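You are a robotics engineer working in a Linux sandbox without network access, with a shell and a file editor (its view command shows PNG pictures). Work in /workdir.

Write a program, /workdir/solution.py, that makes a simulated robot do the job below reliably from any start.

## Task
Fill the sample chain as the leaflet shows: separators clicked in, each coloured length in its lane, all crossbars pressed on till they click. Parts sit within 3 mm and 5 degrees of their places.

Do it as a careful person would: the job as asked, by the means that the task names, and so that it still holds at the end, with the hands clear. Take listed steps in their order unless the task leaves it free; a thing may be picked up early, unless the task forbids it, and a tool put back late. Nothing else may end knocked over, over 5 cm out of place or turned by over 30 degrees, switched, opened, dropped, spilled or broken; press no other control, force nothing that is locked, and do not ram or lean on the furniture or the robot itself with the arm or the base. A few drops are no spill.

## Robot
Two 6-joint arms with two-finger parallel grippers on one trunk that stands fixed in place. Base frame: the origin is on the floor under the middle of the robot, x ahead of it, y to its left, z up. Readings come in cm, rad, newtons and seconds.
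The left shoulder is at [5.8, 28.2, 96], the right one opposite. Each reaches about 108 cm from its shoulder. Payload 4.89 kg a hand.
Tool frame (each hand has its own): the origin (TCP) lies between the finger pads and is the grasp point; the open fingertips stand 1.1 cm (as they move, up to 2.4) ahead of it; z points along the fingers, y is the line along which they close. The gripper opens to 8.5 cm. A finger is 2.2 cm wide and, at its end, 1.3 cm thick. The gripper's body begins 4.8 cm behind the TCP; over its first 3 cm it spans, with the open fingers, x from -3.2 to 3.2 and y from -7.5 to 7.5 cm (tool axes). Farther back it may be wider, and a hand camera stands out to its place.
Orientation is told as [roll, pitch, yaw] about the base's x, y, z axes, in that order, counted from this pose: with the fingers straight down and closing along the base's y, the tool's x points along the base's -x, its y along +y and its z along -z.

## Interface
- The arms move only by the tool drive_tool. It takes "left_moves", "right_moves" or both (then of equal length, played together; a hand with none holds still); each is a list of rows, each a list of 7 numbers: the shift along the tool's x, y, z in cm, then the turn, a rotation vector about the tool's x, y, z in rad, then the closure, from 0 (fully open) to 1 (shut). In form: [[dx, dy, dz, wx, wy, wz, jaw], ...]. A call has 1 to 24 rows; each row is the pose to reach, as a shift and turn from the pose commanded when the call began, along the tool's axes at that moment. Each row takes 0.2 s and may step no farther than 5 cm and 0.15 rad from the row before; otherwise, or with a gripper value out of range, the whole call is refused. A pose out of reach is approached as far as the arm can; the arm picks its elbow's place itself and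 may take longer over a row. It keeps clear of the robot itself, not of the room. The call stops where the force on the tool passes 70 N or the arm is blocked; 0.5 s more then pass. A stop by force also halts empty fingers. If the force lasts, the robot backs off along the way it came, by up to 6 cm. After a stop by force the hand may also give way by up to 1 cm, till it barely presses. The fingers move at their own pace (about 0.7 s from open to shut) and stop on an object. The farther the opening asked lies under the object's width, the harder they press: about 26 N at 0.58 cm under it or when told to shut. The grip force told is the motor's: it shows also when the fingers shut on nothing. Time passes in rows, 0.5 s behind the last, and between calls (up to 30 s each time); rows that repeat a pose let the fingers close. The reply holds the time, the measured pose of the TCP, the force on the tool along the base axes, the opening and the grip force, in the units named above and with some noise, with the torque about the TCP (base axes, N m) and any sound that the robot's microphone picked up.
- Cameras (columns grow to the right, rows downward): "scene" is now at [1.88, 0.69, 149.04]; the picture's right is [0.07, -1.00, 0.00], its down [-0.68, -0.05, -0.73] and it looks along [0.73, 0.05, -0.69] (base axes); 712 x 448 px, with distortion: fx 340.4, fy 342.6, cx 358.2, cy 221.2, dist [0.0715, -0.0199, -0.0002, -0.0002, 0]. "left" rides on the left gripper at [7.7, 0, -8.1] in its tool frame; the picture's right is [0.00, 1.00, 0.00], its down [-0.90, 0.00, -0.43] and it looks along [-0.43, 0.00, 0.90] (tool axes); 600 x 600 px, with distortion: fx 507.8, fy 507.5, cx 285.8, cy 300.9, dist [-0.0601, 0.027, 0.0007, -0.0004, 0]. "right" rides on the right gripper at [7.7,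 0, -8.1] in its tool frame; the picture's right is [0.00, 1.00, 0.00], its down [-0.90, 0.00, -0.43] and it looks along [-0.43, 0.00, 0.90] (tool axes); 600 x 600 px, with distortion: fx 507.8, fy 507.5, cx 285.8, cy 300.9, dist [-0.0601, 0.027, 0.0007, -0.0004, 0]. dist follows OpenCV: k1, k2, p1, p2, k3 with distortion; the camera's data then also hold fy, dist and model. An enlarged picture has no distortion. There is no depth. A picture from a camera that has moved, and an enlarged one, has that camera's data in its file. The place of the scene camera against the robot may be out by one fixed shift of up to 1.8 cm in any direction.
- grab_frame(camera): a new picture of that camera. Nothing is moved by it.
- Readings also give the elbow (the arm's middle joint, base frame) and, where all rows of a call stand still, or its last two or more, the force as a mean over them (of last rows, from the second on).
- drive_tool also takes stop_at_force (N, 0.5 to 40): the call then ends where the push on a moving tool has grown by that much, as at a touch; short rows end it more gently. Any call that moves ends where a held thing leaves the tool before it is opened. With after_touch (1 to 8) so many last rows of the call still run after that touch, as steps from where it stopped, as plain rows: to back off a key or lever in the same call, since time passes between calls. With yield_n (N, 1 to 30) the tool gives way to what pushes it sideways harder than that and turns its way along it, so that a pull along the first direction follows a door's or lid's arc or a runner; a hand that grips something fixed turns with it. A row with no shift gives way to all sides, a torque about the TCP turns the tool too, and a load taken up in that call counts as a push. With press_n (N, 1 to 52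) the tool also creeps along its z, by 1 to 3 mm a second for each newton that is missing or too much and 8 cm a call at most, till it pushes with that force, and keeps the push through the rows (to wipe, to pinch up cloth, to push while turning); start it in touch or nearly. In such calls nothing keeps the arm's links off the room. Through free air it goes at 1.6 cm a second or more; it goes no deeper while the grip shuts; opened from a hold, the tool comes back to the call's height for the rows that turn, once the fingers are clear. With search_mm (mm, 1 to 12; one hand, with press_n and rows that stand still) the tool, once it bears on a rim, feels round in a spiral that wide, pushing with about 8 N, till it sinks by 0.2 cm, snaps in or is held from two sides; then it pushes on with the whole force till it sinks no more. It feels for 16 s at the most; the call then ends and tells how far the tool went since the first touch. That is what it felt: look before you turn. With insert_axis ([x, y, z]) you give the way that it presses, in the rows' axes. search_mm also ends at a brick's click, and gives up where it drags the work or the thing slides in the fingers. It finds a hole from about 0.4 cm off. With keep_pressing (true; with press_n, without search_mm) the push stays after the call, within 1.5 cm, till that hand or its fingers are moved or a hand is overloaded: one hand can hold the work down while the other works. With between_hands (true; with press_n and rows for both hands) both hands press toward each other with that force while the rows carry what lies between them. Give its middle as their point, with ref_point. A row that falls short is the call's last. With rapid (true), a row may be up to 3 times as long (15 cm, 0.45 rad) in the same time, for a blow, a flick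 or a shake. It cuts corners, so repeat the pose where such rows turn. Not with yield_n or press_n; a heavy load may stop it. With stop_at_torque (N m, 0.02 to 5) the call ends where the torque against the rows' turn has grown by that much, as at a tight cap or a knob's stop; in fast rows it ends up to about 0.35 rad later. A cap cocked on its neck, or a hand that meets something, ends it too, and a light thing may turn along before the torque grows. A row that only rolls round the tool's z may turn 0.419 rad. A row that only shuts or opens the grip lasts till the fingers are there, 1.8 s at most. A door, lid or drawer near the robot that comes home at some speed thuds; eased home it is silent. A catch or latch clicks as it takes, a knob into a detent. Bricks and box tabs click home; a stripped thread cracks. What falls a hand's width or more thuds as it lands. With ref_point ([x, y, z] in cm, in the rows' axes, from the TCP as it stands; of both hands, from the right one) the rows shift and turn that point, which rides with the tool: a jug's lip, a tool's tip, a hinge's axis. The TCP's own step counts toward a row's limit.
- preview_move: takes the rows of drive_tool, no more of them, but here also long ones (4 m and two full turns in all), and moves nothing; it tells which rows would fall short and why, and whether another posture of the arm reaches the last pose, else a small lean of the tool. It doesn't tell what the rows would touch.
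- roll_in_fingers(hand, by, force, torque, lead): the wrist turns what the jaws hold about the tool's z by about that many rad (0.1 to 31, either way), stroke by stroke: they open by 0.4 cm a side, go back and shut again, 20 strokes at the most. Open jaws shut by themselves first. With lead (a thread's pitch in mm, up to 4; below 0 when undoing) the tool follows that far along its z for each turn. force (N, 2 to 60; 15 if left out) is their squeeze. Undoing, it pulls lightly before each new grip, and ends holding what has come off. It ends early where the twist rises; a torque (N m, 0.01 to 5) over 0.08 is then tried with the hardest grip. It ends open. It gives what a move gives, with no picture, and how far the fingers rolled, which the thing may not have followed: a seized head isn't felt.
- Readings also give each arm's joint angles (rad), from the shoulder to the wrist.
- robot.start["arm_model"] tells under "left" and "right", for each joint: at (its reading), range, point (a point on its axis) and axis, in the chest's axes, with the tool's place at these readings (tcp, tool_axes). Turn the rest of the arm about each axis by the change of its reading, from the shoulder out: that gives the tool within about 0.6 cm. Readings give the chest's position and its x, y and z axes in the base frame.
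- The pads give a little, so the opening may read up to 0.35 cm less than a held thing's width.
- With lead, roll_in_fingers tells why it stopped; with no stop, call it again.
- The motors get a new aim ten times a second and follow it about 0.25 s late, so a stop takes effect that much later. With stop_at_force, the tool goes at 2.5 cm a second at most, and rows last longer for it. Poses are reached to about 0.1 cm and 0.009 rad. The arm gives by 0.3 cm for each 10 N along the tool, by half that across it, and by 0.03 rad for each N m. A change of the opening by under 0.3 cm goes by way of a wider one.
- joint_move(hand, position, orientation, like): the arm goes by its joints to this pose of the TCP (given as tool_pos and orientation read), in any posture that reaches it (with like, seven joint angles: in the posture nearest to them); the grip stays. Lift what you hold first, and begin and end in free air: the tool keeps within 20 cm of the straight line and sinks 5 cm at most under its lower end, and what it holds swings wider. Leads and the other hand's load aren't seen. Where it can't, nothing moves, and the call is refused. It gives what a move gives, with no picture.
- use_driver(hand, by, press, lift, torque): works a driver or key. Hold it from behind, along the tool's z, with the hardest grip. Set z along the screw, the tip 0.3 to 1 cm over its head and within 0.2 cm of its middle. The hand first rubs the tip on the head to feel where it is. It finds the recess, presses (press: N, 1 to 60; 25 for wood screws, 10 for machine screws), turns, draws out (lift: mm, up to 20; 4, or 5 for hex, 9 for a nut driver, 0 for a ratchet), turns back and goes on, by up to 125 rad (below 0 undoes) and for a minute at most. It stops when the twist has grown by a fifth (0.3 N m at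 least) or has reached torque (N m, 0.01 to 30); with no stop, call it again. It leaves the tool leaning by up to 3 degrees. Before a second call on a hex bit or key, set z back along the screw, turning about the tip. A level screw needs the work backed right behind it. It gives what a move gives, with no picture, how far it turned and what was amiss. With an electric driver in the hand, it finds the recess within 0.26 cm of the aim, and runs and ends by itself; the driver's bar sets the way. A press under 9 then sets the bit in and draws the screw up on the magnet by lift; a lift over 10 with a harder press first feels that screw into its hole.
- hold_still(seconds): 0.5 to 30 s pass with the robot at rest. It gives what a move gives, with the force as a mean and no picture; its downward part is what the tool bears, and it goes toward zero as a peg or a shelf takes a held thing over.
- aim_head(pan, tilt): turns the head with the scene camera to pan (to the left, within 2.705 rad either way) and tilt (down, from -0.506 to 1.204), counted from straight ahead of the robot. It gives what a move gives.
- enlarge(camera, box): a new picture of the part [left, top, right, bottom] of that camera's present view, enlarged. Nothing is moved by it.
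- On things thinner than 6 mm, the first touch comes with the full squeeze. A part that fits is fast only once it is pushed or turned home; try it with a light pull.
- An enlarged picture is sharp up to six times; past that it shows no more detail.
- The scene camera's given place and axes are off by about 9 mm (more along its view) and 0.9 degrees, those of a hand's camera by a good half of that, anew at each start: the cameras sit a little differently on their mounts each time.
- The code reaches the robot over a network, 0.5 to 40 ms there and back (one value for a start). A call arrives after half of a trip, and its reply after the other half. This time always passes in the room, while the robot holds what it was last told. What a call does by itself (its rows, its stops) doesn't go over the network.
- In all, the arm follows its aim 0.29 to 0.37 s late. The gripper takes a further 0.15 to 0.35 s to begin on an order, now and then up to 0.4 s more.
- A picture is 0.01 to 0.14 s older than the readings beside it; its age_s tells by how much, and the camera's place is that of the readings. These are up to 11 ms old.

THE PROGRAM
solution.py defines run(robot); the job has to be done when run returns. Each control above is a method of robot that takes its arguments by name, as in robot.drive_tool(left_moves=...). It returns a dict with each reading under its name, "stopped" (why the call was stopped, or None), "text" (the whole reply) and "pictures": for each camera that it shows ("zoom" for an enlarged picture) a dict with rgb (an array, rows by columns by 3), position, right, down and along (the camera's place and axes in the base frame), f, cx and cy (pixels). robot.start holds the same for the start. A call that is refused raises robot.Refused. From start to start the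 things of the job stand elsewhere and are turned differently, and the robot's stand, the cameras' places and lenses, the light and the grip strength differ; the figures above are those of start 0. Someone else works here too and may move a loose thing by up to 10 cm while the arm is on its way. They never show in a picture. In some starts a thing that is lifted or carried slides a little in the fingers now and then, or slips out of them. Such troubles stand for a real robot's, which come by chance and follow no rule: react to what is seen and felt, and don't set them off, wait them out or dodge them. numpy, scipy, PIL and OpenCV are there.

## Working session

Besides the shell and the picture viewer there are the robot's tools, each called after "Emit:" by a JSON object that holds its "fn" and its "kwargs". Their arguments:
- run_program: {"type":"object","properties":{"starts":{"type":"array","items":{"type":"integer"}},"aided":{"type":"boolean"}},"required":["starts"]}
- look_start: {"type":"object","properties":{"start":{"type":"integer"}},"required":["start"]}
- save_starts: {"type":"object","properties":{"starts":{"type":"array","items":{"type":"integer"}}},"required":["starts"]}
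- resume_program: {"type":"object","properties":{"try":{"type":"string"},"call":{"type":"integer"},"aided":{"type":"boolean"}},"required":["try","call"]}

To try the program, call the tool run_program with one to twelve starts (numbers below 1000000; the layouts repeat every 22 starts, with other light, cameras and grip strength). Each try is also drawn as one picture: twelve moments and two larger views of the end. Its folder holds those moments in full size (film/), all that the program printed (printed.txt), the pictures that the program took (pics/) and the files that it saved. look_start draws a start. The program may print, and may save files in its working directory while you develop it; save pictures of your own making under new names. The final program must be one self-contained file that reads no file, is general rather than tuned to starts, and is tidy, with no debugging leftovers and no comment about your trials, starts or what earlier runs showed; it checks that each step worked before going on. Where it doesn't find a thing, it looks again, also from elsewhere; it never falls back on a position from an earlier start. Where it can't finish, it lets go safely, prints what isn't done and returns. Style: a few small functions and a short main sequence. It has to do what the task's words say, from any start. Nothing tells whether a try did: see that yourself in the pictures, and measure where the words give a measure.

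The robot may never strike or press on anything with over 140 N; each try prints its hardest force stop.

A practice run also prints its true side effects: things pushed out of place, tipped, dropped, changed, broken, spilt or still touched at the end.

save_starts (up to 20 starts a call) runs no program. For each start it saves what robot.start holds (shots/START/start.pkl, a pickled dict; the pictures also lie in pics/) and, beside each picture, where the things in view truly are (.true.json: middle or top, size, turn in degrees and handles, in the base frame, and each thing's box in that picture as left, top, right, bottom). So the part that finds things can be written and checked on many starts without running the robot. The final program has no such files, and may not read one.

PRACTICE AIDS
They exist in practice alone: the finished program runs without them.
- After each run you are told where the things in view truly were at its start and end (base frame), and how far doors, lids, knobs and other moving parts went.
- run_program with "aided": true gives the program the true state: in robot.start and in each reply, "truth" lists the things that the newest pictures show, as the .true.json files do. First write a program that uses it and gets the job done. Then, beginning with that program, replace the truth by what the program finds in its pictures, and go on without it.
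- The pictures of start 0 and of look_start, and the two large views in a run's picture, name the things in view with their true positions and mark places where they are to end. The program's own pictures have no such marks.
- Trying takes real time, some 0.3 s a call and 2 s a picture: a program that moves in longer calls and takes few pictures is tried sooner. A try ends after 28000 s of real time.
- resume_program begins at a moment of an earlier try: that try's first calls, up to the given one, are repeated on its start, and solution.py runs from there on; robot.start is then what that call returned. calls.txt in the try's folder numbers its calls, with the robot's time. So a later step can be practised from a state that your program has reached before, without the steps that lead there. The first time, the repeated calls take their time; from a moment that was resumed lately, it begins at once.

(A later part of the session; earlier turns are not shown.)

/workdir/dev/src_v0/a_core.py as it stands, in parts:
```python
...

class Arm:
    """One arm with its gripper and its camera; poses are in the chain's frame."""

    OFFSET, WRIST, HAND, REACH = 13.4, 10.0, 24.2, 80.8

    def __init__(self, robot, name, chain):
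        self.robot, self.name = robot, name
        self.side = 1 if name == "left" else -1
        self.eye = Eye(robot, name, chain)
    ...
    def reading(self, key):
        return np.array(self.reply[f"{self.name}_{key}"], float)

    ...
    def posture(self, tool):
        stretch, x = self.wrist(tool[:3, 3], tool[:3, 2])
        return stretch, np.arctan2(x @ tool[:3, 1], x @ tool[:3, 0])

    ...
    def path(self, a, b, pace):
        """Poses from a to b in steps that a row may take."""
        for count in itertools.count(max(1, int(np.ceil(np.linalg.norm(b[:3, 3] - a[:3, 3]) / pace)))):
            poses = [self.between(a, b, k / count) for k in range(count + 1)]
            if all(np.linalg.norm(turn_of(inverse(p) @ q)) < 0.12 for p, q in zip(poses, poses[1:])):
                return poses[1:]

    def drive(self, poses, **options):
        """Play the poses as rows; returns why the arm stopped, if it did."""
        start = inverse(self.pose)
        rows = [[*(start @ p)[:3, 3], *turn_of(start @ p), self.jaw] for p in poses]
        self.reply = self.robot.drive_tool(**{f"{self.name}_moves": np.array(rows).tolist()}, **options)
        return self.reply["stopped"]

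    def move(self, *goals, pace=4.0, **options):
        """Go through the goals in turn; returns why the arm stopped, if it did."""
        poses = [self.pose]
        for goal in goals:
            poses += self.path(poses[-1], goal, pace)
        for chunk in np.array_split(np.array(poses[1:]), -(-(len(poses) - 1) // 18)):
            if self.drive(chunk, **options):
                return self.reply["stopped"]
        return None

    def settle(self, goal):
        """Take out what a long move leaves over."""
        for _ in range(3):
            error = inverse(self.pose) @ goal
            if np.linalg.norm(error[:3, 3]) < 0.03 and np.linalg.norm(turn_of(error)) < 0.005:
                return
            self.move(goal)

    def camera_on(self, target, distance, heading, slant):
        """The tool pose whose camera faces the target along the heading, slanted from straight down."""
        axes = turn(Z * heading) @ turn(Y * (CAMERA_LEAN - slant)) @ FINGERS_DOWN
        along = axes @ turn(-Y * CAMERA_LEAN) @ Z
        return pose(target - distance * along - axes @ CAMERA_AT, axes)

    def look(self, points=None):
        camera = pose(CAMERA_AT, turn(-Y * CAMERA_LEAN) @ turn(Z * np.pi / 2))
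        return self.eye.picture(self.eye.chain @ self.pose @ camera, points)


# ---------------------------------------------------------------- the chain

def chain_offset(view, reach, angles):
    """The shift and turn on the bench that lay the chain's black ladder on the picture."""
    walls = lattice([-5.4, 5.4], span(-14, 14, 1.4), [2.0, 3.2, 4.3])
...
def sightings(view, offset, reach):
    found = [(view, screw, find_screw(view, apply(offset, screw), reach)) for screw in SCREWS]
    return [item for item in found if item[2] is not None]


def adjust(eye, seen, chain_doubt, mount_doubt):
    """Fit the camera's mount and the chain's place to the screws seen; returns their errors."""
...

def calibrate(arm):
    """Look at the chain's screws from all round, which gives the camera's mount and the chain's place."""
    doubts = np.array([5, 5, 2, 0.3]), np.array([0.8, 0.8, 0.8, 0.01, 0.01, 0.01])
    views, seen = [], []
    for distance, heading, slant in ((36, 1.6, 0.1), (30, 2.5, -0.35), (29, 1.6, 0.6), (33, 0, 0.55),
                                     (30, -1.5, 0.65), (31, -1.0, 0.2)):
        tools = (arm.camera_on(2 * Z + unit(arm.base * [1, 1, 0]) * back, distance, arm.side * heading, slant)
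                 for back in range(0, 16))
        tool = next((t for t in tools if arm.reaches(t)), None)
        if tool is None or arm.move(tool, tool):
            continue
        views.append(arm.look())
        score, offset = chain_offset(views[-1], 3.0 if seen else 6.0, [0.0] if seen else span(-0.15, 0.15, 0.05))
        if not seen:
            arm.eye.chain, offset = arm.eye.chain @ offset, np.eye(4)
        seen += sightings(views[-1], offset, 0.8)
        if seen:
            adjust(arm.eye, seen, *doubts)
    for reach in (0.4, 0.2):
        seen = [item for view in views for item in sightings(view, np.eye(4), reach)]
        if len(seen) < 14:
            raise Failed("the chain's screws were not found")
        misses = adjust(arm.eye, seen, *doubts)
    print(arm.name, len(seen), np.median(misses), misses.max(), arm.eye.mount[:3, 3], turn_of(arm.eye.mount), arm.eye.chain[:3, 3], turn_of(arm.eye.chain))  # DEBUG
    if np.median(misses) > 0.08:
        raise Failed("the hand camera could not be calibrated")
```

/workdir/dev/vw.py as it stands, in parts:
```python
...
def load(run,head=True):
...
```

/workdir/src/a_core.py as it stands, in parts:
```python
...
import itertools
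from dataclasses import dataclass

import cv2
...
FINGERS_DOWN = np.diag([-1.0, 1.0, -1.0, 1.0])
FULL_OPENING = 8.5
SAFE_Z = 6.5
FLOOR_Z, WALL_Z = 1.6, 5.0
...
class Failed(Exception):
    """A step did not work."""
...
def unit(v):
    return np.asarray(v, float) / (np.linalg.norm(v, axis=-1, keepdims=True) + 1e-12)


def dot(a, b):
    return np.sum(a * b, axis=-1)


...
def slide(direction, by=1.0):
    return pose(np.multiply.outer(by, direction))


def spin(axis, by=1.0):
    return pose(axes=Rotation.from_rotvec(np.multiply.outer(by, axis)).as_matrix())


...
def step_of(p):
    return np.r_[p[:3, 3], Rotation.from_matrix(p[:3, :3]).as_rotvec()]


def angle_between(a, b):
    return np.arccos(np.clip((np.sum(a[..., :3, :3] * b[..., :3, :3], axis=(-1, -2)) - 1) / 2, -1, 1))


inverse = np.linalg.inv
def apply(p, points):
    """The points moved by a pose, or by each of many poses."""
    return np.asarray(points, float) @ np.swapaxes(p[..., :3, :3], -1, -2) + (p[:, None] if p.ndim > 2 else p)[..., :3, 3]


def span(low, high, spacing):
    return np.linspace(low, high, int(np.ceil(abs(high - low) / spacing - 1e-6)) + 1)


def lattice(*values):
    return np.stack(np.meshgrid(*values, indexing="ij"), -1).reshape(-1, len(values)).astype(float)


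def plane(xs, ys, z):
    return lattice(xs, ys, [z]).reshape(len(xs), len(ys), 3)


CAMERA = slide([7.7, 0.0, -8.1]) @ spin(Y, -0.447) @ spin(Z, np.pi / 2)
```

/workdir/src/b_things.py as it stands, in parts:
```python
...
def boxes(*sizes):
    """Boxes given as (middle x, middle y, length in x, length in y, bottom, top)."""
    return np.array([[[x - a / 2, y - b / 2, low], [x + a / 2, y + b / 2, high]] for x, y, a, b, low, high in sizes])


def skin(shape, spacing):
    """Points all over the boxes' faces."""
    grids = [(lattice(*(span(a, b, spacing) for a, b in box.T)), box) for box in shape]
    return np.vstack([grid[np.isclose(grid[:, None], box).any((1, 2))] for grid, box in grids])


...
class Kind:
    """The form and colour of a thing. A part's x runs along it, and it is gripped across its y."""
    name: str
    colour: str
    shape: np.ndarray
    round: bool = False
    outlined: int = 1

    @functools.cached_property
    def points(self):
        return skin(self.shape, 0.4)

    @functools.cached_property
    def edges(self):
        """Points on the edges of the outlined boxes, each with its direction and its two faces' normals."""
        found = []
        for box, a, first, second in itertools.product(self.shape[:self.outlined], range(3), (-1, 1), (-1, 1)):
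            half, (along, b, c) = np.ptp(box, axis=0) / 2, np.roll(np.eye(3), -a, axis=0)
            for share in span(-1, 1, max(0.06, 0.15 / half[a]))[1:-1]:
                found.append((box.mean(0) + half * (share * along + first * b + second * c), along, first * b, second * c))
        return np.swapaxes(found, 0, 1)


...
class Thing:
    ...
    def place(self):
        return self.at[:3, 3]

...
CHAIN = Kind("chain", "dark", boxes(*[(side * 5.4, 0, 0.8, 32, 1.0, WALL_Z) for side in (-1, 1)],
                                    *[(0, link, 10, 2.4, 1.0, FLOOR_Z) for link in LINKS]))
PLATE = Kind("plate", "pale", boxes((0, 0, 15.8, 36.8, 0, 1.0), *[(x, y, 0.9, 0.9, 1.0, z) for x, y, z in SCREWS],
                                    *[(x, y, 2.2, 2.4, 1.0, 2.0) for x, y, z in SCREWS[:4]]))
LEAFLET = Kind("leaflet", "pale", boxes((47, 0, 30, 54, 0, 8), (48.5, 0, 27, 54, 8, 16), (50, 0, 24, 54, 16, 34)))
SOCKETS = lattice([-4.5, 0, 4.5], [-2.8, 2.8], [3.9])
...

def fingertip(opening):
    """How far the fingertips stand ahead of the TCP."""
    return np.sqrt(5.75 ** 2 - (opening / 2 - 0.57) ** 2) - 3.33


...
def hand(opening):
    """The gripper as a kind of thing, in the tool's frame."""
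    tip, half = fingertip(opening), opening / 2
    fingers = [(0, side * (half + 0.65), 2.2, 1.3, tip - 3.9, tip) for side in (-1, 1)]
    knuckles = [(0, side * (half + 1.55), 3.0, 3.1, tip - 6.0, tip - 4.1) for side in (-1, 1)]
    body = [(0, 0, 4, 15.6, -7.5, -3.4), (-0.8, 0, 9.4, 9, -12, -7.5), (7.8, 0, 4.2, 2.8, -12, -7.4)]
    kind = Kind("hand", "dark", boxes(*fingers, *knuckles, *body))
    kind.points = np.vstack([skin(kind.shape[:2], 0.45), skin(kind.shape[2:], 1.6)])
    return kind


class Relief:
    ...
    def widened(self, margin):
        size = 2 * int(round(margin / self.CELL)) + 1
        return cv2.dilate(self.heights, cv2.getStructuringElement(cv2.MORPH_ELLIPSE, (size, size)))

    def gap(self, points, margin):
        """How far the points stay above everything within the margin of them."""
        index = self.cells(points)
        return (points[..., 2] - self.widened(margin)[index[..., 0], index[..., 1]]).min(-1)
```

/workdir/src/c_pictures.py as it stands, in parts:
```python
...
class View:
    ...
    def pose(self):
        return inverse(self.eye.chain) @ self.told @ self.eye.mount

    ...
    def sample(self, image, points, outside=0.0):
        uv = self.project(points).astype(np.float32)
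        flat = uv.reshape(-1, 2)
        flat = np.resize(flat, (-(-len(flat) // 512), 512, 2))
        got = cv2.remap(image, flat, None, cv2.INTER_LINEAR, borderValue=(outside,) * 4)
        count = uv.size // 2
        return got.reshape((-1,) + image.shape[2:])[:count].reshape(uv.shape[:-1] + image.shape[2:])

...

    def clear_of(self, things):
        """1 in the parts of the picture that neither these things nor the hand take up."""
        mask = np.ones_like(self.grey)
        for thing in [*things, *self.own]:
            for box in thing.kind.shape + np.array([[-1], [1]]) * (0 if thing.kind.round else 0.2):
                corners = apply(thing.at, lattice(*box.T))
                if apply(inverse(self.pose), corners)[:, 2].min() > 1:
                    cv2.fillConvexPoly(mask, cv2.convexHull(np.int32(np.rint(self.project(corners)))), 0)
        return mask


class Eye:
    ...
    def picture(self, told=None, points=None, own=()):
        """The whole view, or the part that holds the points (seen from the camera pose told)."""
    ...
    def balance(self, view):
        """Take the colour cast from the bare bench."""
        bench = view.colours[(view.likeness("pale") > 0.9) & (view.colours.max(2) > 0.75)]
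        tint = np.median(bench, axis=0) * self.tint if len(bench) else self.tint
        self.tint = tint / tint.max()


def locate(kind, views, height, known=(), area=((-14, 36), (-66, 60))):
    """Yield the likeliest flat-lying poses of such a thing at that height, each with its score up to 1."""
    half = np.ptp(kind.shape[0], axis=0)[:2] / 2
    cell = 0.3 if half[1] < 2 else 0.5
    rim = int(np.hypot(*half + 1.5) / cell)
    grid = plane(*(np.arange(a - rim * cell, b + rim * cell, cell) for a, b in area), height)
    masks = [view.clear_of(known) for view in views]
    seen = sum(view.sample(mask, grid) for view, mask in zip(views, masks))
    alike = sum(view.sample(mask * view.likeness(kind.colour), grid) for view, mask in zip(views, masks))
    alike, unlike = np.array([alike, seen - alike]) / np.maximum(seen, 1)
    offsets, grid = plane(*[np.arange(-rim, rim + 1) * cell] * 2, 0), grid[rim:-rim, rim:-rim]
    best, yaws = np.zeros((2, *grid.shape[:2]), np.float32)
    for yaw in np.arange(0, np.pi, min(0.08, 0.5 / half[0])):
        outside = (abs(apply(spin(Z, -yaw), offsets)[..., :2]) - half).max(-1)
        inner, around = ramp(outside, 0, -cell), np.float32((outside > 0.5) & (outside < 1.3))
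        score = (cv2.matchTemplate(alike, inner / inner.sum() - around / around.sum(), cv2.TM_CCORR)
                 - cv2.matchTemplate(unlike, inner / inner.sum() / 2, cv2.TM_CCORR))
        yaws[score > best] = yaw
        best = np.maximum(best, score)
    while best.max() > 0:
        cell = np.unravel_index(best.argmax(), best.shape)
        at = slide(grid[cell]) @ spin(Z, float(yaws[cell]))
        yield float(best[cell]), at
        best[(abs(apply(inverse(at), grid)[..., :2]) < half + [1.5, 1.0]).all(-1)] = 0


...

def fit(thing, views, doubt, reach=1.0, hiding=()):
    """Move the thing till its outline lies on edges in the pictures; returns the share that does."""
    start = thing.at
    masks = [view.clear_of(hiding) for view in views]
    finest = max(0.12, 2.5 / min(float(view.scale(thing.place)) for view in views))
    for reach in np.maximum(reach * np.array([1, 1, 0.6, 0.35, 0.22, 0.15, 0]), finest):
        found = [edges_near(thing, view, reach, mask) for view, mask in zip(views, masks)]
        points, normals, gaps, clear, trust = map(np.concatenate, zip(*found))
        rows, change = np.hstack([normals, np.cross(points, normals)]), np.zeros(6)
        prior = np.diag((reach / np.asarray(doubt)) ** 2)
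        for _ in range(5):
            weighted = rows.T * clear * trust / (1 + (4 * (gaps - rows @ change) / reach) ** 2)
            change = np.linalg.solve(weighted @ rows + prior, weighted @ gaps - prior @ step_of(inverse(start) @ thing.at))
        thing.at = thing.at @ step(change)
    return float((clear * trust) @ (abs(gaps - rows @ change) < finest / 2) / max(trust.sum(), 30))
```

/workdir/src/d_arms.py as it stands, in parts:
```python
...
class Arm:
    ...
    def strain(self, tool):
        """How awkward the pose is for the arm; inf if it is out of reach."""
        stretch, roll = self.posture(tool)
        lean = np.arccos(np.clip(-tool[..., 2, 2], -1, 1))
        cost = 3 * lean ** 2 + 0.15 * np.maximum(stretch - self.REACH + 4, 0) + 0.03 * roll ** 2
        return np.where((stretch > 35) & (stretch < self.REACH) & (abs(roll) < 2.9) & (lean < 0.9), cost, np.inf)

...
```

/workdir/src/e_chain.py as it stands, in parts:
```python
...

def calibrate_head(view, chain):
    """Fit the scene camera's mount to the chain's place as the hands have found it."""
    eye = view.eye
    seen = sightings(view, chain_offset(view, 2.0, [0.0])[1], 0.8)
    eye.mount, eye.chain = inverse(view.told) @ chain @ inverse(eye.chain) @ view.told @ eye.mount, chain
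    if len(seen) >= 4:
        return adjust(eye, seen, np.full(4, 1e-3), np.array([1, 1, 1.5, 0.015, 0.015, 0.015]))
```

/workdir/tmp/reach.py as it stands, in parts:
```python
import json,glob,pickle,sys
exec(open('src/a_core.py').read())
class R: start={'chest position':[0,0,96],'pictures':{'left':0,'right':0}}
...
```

```bash
cd /workdir && cp -r src dev/src_v1 && python3 - <<'EOF'
import re
def sub(path, old, new, count=1):
    s=open(path).read()
    assert old in s, (path, old)
    open(path,'w').write(s.replace(old,new,count))

a='src/a_core.py'
sub(a,'from dataclasses import dataclass\n','from collections import namedtuple\nfrom dataclasses import dataclass\n')
sub(a,'''def span(low''','''def lifted(p, by):
    return slide(Z, by) @ p


def span(low''')
sub(a,'''CAMERA = slide([7.7, 0.0, -8.1]) @ spin(Y, -0.447) @ spin(Z, np.pi / 2)
''','''CAMERA = slide([7.7, 0.0, -8.1]) @ spin(Y, -0.447) @ spin(Z, np.pi / 2)
EITHER_WAY = spin(Z, [0, np.pi])
''')

b='src/b_things.py'
sub(b,'''    """The form and colour of a thing. A part's x runs along it, and it is gripped across its y."""
    name: str
    colour: str
    shape: np.ndarray
    round: bool = False
    outlined: int = 1
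''','''    """The form and colour of a thing. Its first box is its body; a part is gripped across that box's y."""
    name: str
    colour: str
    shape: np.ndarray
    depths: tuple = ()
    round: bool = False
    outlined: int = 1

    @property
    def size(self):
        return np.ptp(self.shape[0], axis=0)

    @property
    def rest(self):
        """The height of its origin when it stands on the bench."""
        return -self.shape[:, 0, 2].min()
''')
s=open(b).read()
i=s.index('LEAFLET = '); j=s.index('def fingertip')
s=s[:i]+'''BACKDROP = Kind("leaflet and bins", "pale", boxes((48, 0, 29, 54, 0, 3), (49, 0, 27, 54, 3, 8), (50, 0, 24, 150, 0, 12),
                                                  (50, 0, 24, 54, 12, 17), (52, 0, 20, 54, 17, 34)))
SOCKETS = lattice([-4.5, 0, 4.5], [-2.8, 2.8], [3.3])
STAND = Kind("stand", "blue", boxes((0, 0, 14, 11, -0.6, 0), *[(x, y, 1.3, 2.4, 0, 0.6) for x, y, _ in SOCKETS]))
TRAY = Kind("tray", "yellow", boxes((0, 0, 22.4, 10, -0.4, 0), *[(0, y, 22.4, 0.8, 0, 1.4) for y in (-3.2, 3.2)]))
RACK = Kind("rack", "yellow", boxes((0, 0, 24, 14.4, -0.4, 0), *[(x, 0, 2, 14.4, 0, 1.9) for x in (-11, 11)]))
SEPARATOR = Kind("separator", "pale", boxes((0, 0, 0.4, 2.0, -2.5, 0), (0, 0, 0.7, 2.2, -2.7, -2.5),
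                                            (0, 0, 0.4, 1.4, -3.2, -2.7)), (1.6, 1.2, 0.8, 0.55, 0.4, 0.3), outlined=3)
BAR = Kind("crossbar", "dark", boxes((0, 0, 11.6, 2.0, -0.6, 0), *[(x, 0, 0.36, 1.4, -1.3, -0.6) for x in (-4.8, 4.8)]),
           (0.9, 0.75, 0.6, 0.5, 0.4))

SLOTS = [slide([x, y, 4.3]) for y in (-5.6, 5.6) for x in (2.6, 0, -2.6)]
NOTCHES = [slide([0, link, WALL_Z]) for link in (-5.6, 5.6, 0.0, 11.2, -11.2)]
LANES = {Kind(f"{colour} length", colour, boxes((0, 0, 34, 2 * r, -r, r)), (r + 0.55, r + 0.35), round=True):
         slide([x, 0, FLOOR_Z + r]) @ spin(Z, np.pi / 2)
         for colour, r, x in (("blue", 0.6, -1.3), ("grey", 0.7, 1.3), ("orange", 0.8, -3.9), ("green", 0.6, 3.9))}
FIXED = [Thing(kind, np.eye(4)) for kind in (CHAIN, PLATE, BACKDROP)]


'''+s[j:]
open(b,'w').write(s)
sub(b,'(0, 0, 4, 15.6, -7.5, -3.4)','(0, 0, 4, 12.6 + 0.32 * opening, -7.5, -3.4)')
sub(b,'skin(kind.shape[2:], 1.6)])','skin(kind.shape[2:4], 1.0), skin(kind.shape[4:], 2.0)])')
sub(b,'cv2.getStructuringElement(cv2.MORPH_ELLIPSE, (size, size))','np.ones((size, size), np.uint8)')

c='src/c_pictures.py'
sub(c,'''    def clear_of(self, things):
        """1 in the parts of the picture that neither these things nor the hand take up."""
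        mask = np.ones_like(self.grey)
        for thing in [*things, *self.own]:
            for box in thing.kind.shape + np.array([[-1], [1]]) * (0 if thing.kind.round else 0.2):
                corners = apply(thing.at, lattice(*box.T))
                if apply(inverse(self.pose), corners)[:, 2].min() > 1:
''','''    def clear_of(self, things, above=0.0):
        """1 in the parts of the picture that neither the hand nor these things' boxes above that height take up."""
        mask, back = np.ones_like(self.grey), inverse(self.pose)
        for thing in [*things, *self.own]:
            for box in thing.kind.shape + np.array([[-1], [1]]) * (0 if thing.kind.round else 0.2):
                corners = apply(thing.at, lattice(*box.T))
                if apply(back, corners)[:, 2].min() > 1 and (corners[:, 2].max() > above or thing in self.own):
''')
sub(c,'half = np.ptp(kind.shape[0], axis=0)[:2] / 2','half = kind.size[:2] / 2')
sub(c,'''
def fit(thing, views, doubt, reach=1.0, hiding=()):
    """Move the thing till its outline lies on edges in the pictures; returns the share that does."""
    start = thing.at
    masks = [view.clear_of(hiding) for view in views]
''','''

def fit(thing, views, freedom, reach=1.0, others=()):
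    """Move the thing till its outline lies on edges in the pictures; returns the share that does.

    The columns of freedom are the steps, in the thing's frame, by which it may well be off.
    """
    start = thing.at
    masks = [view.clear_of(others, thing.place[2] + 0.3) for view in views]
''')
sub(c,'prior = np.diag((reach / np.asarray(doubt)) ** 2)','prior = reach ** 2 * inverse(freedom @ freedom.T)')

d='src/d_arms.py'
sub(d,'''class Arm:''','''def aimed(target, distance, heading, slant, roll=0.0):
    """The tool pose whose camera faces the target along the heading, slanted from straight down."""
    camera = slide(target) @ spin(Z, heading) @ spin(Y, -slant) @ FINGERS_DOWN @ spin(Z, np.pi / 2 + roll)
    return camera @ slide(Z, -distance) @ inverse(CAMERA)


def backed(tool, by):
    """The tool drawn back from a grip: as nearly upward as the fingers' plane allows."""
    return slide(unit(Z - tool[2, 1] * tool[:3, 1]), by) @ tool


class Arm:''')
sub(d,'(lean < 0.9)','(lean < 1.2)')
s=open(d).read()
i=s.index('    def drive(self')
s=s[:i]+'''    def drive(self, poses, **options):
        """Play the poses as rows; returns why the arm stopped, if it did."""
        start = inverse(self.pose)
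        rows = [[*step_of(start @ p).tolist(), 1 - self.opening / FULL_OPENING] for p in poses]
        self.readings.update(heard=None)
        try:
            self.readings.update(self.robot.drive_tool(**{f"{self.name}_moves": rows}, **options))
        except self.robot.Refused as refusal:
            raise Failed(f"a move was refused: {refusal}") from None
        if self.load and ("left the tool" in (self.readings["stopped"] or "") or not self.holds(self.load.kind)):
            name, self.load = self.load.kind.name, None
            raise Failed(f"the {name} slipped out")
        return self.readings["stopped"]

    def holds(self, kind):
        return -0.45 < self.reading("grip_width") - kind.size[1] < 0.35

    def move(self, *goals, pace=4.0, **options):
        """Go through the goals in turn; returns why the arm stopped, if it did."""
        poses = [self.pose]
        for goal in goals:
            poses += self.path(poses[-1], goal, pace)
        for chunk in np.array_split(np.array(poses[1:]), -(-(len(poses) - 1) // 20)):
            if self.drive(chunk, **options):
                return self.readings["stopped"]
        return None

    def short_of(self, goal):
        return np.linalg.norm(self.pose[:3, 3] - goal[:3, 3])

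    def settle(self, goal):
        """Take out what a long move leaves over."""
        for _ in range(3):
            if self.short_of(goal) > 0.035 or angle_between(self.pose, goal) > 0.006:
                self.move(goal)

    def reach_to(self, goal, slack=0.1):
        """Go there gently; nothing may be in the way before the last bit."""
        if self.move(goal, pace=0.5, stop_at_force=4) and self.short_of(goal) > slack:
            raise Failed("something is in the hand's way")

    def set_fingers(self, opening):
        self.opening = opening
        self.drive([self.pose] * 2)

    def raised(self, tool):
        """The pose, lifted as far as hand and load need to pass over everything."""
        points = hand(self.load.kind.size[1] if self.load else self.opening).points
        points = np.vstack([points, self.load.points]) if self.load else points
        return lifted(tool, max(0.0, SAFE_Z - apply(tool, points)[:, 2].min()))

    def rise(self):
        start = lifted(self.pose, 2.0) if self.load else backed(self.pose, 2.0)
        self.move(start, self.raised(start), pace=1.2)

    def go(self, goal):
        """Travel to the goal, or to right above it if it lies low."""
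        start = self.raised(self.pose)
        way = [self.raised(p) for p in self.path(start, self.raised(goal), 3.6)]
        if self.move(start, *way, way[-1]) or self.short_of(way[-1]) > 2.0:
            raise Failed(f"the {self.name} arm did not get there")

    def park(self):
        rest = inverse(self.eye.chain) @ slide(self.foot + [42, 20 * self.side, 8]) @ FINGERS_DOWN
        if self.short_of(rest) > 2.0:
            self.go(rest)

    def look(self, points=None):
        own = Thing(hand(round(float(self.reading("grip_width")), 1)), self.pose)
        return self.eye.picture(self.eye.chain @ self.pose @ CAMERA, points, [own])

    def look_at(self, target, sight, distance, relief, width=40):
        """A picture of the target from as near that direction as the arm can come."""
        self.opening = FULL_OPENING
        tools = aimed(target, distance, *lattice(span(0, 6.0, 0.26), span(0, 0.9, 0.15), span(0, 5.8, 0.52)).T)
        cost = (8 * np.linalg.norm((tools @ CAMERA)[:, :3, 2] - sight, axis=1) + self.strain(tools)
                + 0.4 * abs(self.posture(tools)[1] - self.posture(self.pose)[1]))
        for tool in tools[np.argsort(cost)[:np.isfinite(cost).sum()]]:
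            if relief.gap(apply(tool, hand(FULL_OPENING).points), 1.5) > 2.0:
                self.go(tool)
                return self.look(target + lattice(*[(-width / 2, width / 2)] * 2, [0]))
        raise Failed(f"the {self.name} camera can't see that place")
'''
open(d,'w').write(s)

e='src/e_chain.py'
sub(e,'''def calibrate_head''','''def calibrate(arm):
    """Look at the chain's screws from all round, which gives the camera's mount and the chain's place."""
    doubts = np.array([5, 5, 2, 0.3]), np.array([0.8, 0.8, 0.8, 0.01, 0.01, 0.01])
    views, seen = [], []
    for distance, heading, slant in ((36, 1.6, 0.1), (30, 2.5, -0.35), (29, 1.6, 0.6), (33, 0, 0.55),
                                     (30, -1.5, 0.65), (31, -1.0, 0.2)):
        tools = slide(unit(arm.base * [1, 1, 0]), span(0, 15, 1)) @ aimed(2 * Z, distance, arm.side * heading, slant)
        for tool in tools[np.isfinite(arm.strain(tools))][:1]:
            arm.go(tool)
            views.append(arm.look())
            arm.eye.balance(views[-1])
            _, offset = chain_offset(views[-1], 3.0 if seen else 6.0, [0.0] if seen else span(-0.15, 0.15, 0.05))
            if not seen:
                arm.eye.chain, offset = arm.eye.chain @ offset, np.eye(4)
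            seen += sightings(views[-1], offset, 0.8)
            adjust(arm.eye, seen, *doubts)
    for reach in (0.4, 0.2):
        seen = [item for view in views for item in sightings(view, np.eye(4), reach)]
        misses = adjust(arm.eye, seen, *doubts)
    if len(seen) < 14 or np.median(misses) > 0.08:
        raise Failed("the chain's screws were not found")


def calibrate_head''')
sub(e,'        return adjust(eye, seen, np.full(4, 1e-3)','        adjust(eye, seen, np.full(4, 1e-3)')
EOF
cat > src/f_parts.py <<'EOF'


# ---------------------------------------------------------------- measuring things

FREE = np.diag([2, 2, 2, 0.05, 0.3, 0.3])
IN_HAND = np.diag([0.5, 0.1, 0.3, 0.002, 0.1, 0.005])


def level(at):
    """The freedom of a thing at that pose to slide and turn on what it lies on."""
    return np.kron(np.eye(2), at[:3, :3].T) @ np.diag([2, 2, 0.01, 0.001, 0.001, 0.3])


def best_fit(kind, guesses, views, freedom, others, reach=1.0):
    """The support and pose of the best fit from these poses."""
    things = [Thing(kind, at) for at in guesses]
    supports = [fit(thing, views, freedom, reach, others) for thing in things]
    return max(supports), things[np.argmax(supports)].at


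def on_ray(at, view, height):
    """The pose moved along the camera's line of sight to that height."""
    ray = at[:3, 3] - view.pose[:3, 3]
    return slide(ray, (height - at[2, 3]) / ray[2]) @ at


def grooves(at, view):
    """How strongly the three grooves of a crossbar's top show on this face."""
    face = view.sample(view.grey, apply(at, plane(span(-3.6, 3.6, 0.1), span(-0.66, 0.66, 0.02), 0)), np.nan)
    ridges = face - cv2.blur(face, (9, 1))
    return float(np.std(np.median(np.nan_to_num(ridges / (face + 10)), axis=0)))


def measure_bar(near, flat, views, others):
    middle = slide(Z, 0.3)
    guesses = [on_ray(flat, views[0], z) @ spin(Y, pitch) @ middle for z in (0.8, 1.9, 3.2, 4.6) for pitch in (0, -0.2, 0.2)]
    guesses += [on_ray(flat, views[0], z) @ spin(X, roll) @ middle for z in (1.0, 2.2) for roll in (-1.15, 1.15)]
    _, at = best_fit(BAR, [near, *guesses], views, FREE, others)
    support, at = best_fit(BAR, at @ spin(X, [0, -0.15, 0.15, -0.3, 0.3]), views, FREE, others, 0.3)
    upright, turned = sorted((at, at @ slide(Z, -0.6) @ spin(X, np.pi)), key=lambda p: -p[2, 2])
    plain = np.median([grooves(upright, view) for view in views]) < 0.018
    return support, turned if upright[2, 2] > 0.7 and plain else upright


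def measure_length(kind, near, flat, views, others):
    guesses = [on_ray(flat, views[0], z) @ spin(Y, pitch) for z in (0.8, 2.2, 3.8, 5.6) for pitch in (0, -0.1, 0.1)]
    support, at = best_fit(kind, [near, *guesses], views, FREE, others)
    across = unit(np.cross(Z, at[:3, 0]))
    return support, pose(at[:3, 3], np.column_stack([at[:3, 0], across, np.cross(at[:3, 0], across)]))


def measure(thing, views, others):
    """The support and pose of a thing near its known place, from a view from above and slanting ones."""
    kind, near = thing.kind, thing.at
    if kind is SEPARATOR:
        return best_fit(kind, [near], views, level(near), others, 0.4)
    area = [(c - 3.5, c + 3.5) for c in thing.place[:2]]
    known = [other for other in others if other.kind is not PLATE and other.kind.colour == kind.colour]
    _, flat = next(locate(kind, views[:1], near[2, 3], known, area), (0, near))
    if kind is BAR:
        return measure_bar(near, flat, views, others)
    if kind.round:
        return measure_length(kind, near, flat, views, others)
    return best_fit(kind, [near, flat], views, level(flat), others)
EOF
cat > src/g_plan.py <<'EOF'


# ---------------------------------------------------------------- planning grips

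Plan = namedtuple("Plan", "cost arm tool held opening goal", defaults=[None] * 5)
NO_PLAN = Plan(np.inf)
CLEARANCE = 0.08

# How far closing may turn the part, the spare opening, the room kept round the hand, and what that costs.
STYLES = ((0.0, 1.4, 0.4, 0.0), (0.0, 0.9, 0.2, 0.4), (0.0, 0.5, 0.1, 1.0), (0.3, 1.9, 0.3, 1.5), (0.6, 3.2, 0.3, 2.2))


def cheapest(plans):
    return min(plans, key=lambda plan: plan.cost, default=NO_PLAN)


def upper_face(thing):
    """The frame, within the thing's own, of the face of its body that looks up, and the body's half size in it."""
    turns = spin(Y, np.arange(4) * np.pi / 2)
    turn = turns[(thing.at @ turns)[:, 2, 2].argmax()]
    half = abs(thing.kind.size @ turn[:3, :3]) / 2
    return slide(thing.kind.shape[0].mean(0)) @ turn @ slide(Z, half[2]), half


def pinch(width, tilt, depth):
    """Tool poses over a face: tilted, the fingertips that deep past it, and the pads' touch centred on its origin."""
    tools = spin(Y, tilt) @ FINGERS_DOWN
    pad = apply(tools, lattice(span(-1.1, 1.1, 0.1), [0], fingertip(width) - span(0, 2, 0.1)))
    top = pad[..., 2].min(-1) + depth
    touch = pad[..., 2] < top[:, None]
    return slide(X, -dot(pad[..., 0], touch) / touch.sum(-1)) @ slide(Z, -top) @ tools


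def placing(arm, held, kind, goals, relief):
    """The cost and the goal of the best place to let go of a part so held."""
    tools = goals @ inverse(held)
    cost = arm.strain(tools) + 0.6 * (goals[:, 2, 3] - goals[:, 2, 3].min())
    points = np.vstack([hand(kind.size[1]).points, hand(round(kind.size[1] + 0.6, 1)).points])
    for k in np.argsort(cost)[:np.isfinite(cost).sum()]:
        if relief.gap(apply(tools[k], points), 0.2) > CLEARANCE:
            return cost[k], goals[k]
    return np.inf, None


def plan_grip(arm, thing, goals, relief, shares=span(-0.8, 0.8, 0.1), tilts=span(-0.8, 0.8, 0.2)):
    """The best way for the arm to take the part, at these shares of its half length, to one of the goals."""
    kind, (face, half) = thing.kind, upper_face(thing)
    top = apply(thing.at @ face, lattice(span(-half[0], half[0], 0.4), [0], [0]))
    if not len(goals) or relief.gap(top, 0) < -0.8:
        return NO_PLAN
    alongs = np.unique(np.round(np.multiply(shares, half[0] * 2)) / 2)
    along, tilt, depth, flip = lattice(alongs, tilts, kind.depths, [0, np.pi]).T
    pivots = face @ slide(X, along) @ slide(Z, -half[2])
    grips = face @ slide(X, along) @ pinch(kind.size[1], tilt, depth) @ spin(Z, flip)
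    effort = 0.04 * along ** 2 + 1.5 * np.log(kind.depths[0] / depth) + np.where(kind.round & (abs(tilt) > 0.5), np.inf, 0)
    ahead = np.min([arm.strain(goal @ grips) for goal in goals], axis=0)
    best = NO_PLAN
    for swing, spare, room, price in STYLES:
        if best.cost < price + ahead.min() or (swing and (kind.round or relief.gap(top, 3.0) < 0)):
            break
        rolls = span(-0.6, 0.6, 0.2) if kind.round else [-0.2, 0, 0.2]
        usable = np.flatnonzero(np.isfinite(effort + ahead))
        k, roll, yaw = lattice(usable, rolls, list({-swing, swing})).T
        k, opening = k.astype(int), round(kind.size[1] + spare, 1)
        if not len(k):
            break
        tools = thing.at @ pivots[k] @ spin(Z, yaw) @ spin(X, roll) @ inverse(pivots)[k] @ grips[k]
        cost = price + effort[k] + arm.strain(tools) + abs(roll) * (0.5 if kind.round else 3)
        cost[(depth[k] - abs(roll) * half[1] < kind.depths[-1] - 0.01) & (not kind.round)] = np.inf
        order = np.argsort(cost + ahead[k])
        for batch in np.array_split(order, len(order) // 100 + 1):
            batch = batch[cost[batch] + ahead[k[batch]] < best.cost - 0.3]
            for n in batch[relief.gap(apply(tools[batch], hand(opening).points), room) > CLEARANCE][:25]:
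                held = inverse(grips[k[n]])
                extra, goal = placing(arm, held, kind, goals, relief)
                if goal is not None:
                    extra += 0.02 * half[0] * abs(arm.posture(tools[n])[1] - arm.posture(goal @ grips[k[n]])[1])
                    best = cheapest([best, Plan(cost[n] + extra, arm, tools[n], held, opening, goal)])
    return best


def free_spots(kind, attitude, relief):
    """Poses of the part on bare bench with room all round, those handiest for the chain first."""
    x, y, yaw = lattice(span(-11, 25, 2), span(-60, 60, 2), np.arange(4) * np.pi / 2).T
    corners = skin(kind.shape, 1.0)
    spots = slide(X, x) @ slide(Y, y) @ spin(Z, yaw) @ lifted(attitude, -apply(attitude, corners)[:, 2].min())
    points = apply(spots, corners) * [1, 1, 0]
    inside = (points[..., 0].min(1) > (-6 if kind.round else -12.5)) & (abs(points[..., 1]).max(1) < 64)
    order = np.argsort(np.hypot(2 * x, y) + 6 * np.maximum(-4 - x, 0))
    return spots[order][((relief.gap(points, 2.2) >= 0) & inside)[order]]


def plan_drag(arm, point, shift, relief):
    """How to set the shut fingertips on that point so that they can draw it along; it follows by half."""
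    yaw, lean, x, y = lattice(np.arange(12) * np.pi / 6, [0, -0.35, 0.35, -0.7, 0.7], *[span(-0.8, 0.8, 0.2)] * 2).T
    tools = (slide(point - shift / 2) @ slide(X, x) @ slide(Y, y) @ spin(Z, yaw) @ spin(Y, lean) @ FINGERS_DOWN
             @ slide(X, -1.1 * np.sign(lean)) @ slide(Z, -fingertip(0)))
    cost = arm.strain(tools) + (x ** 2 + y ** 2) * (1 + 20 * abs(lean)) + abs(lean)
    for n in np.argsort(cost)[:min(1500, np.isfinite(cost).sum())]:
        if relief.gap(apply(slide(shift, [0, 1, 2]) @ tools[n], hand(0.0).points), 0.1).min() > CLEARANCE:
            return Plan(cost[n], arm, tools[n], goal=slide(shift, 2) @ tools[n])
    return NO_PLAN
EOF
```

```text
(no output)
```

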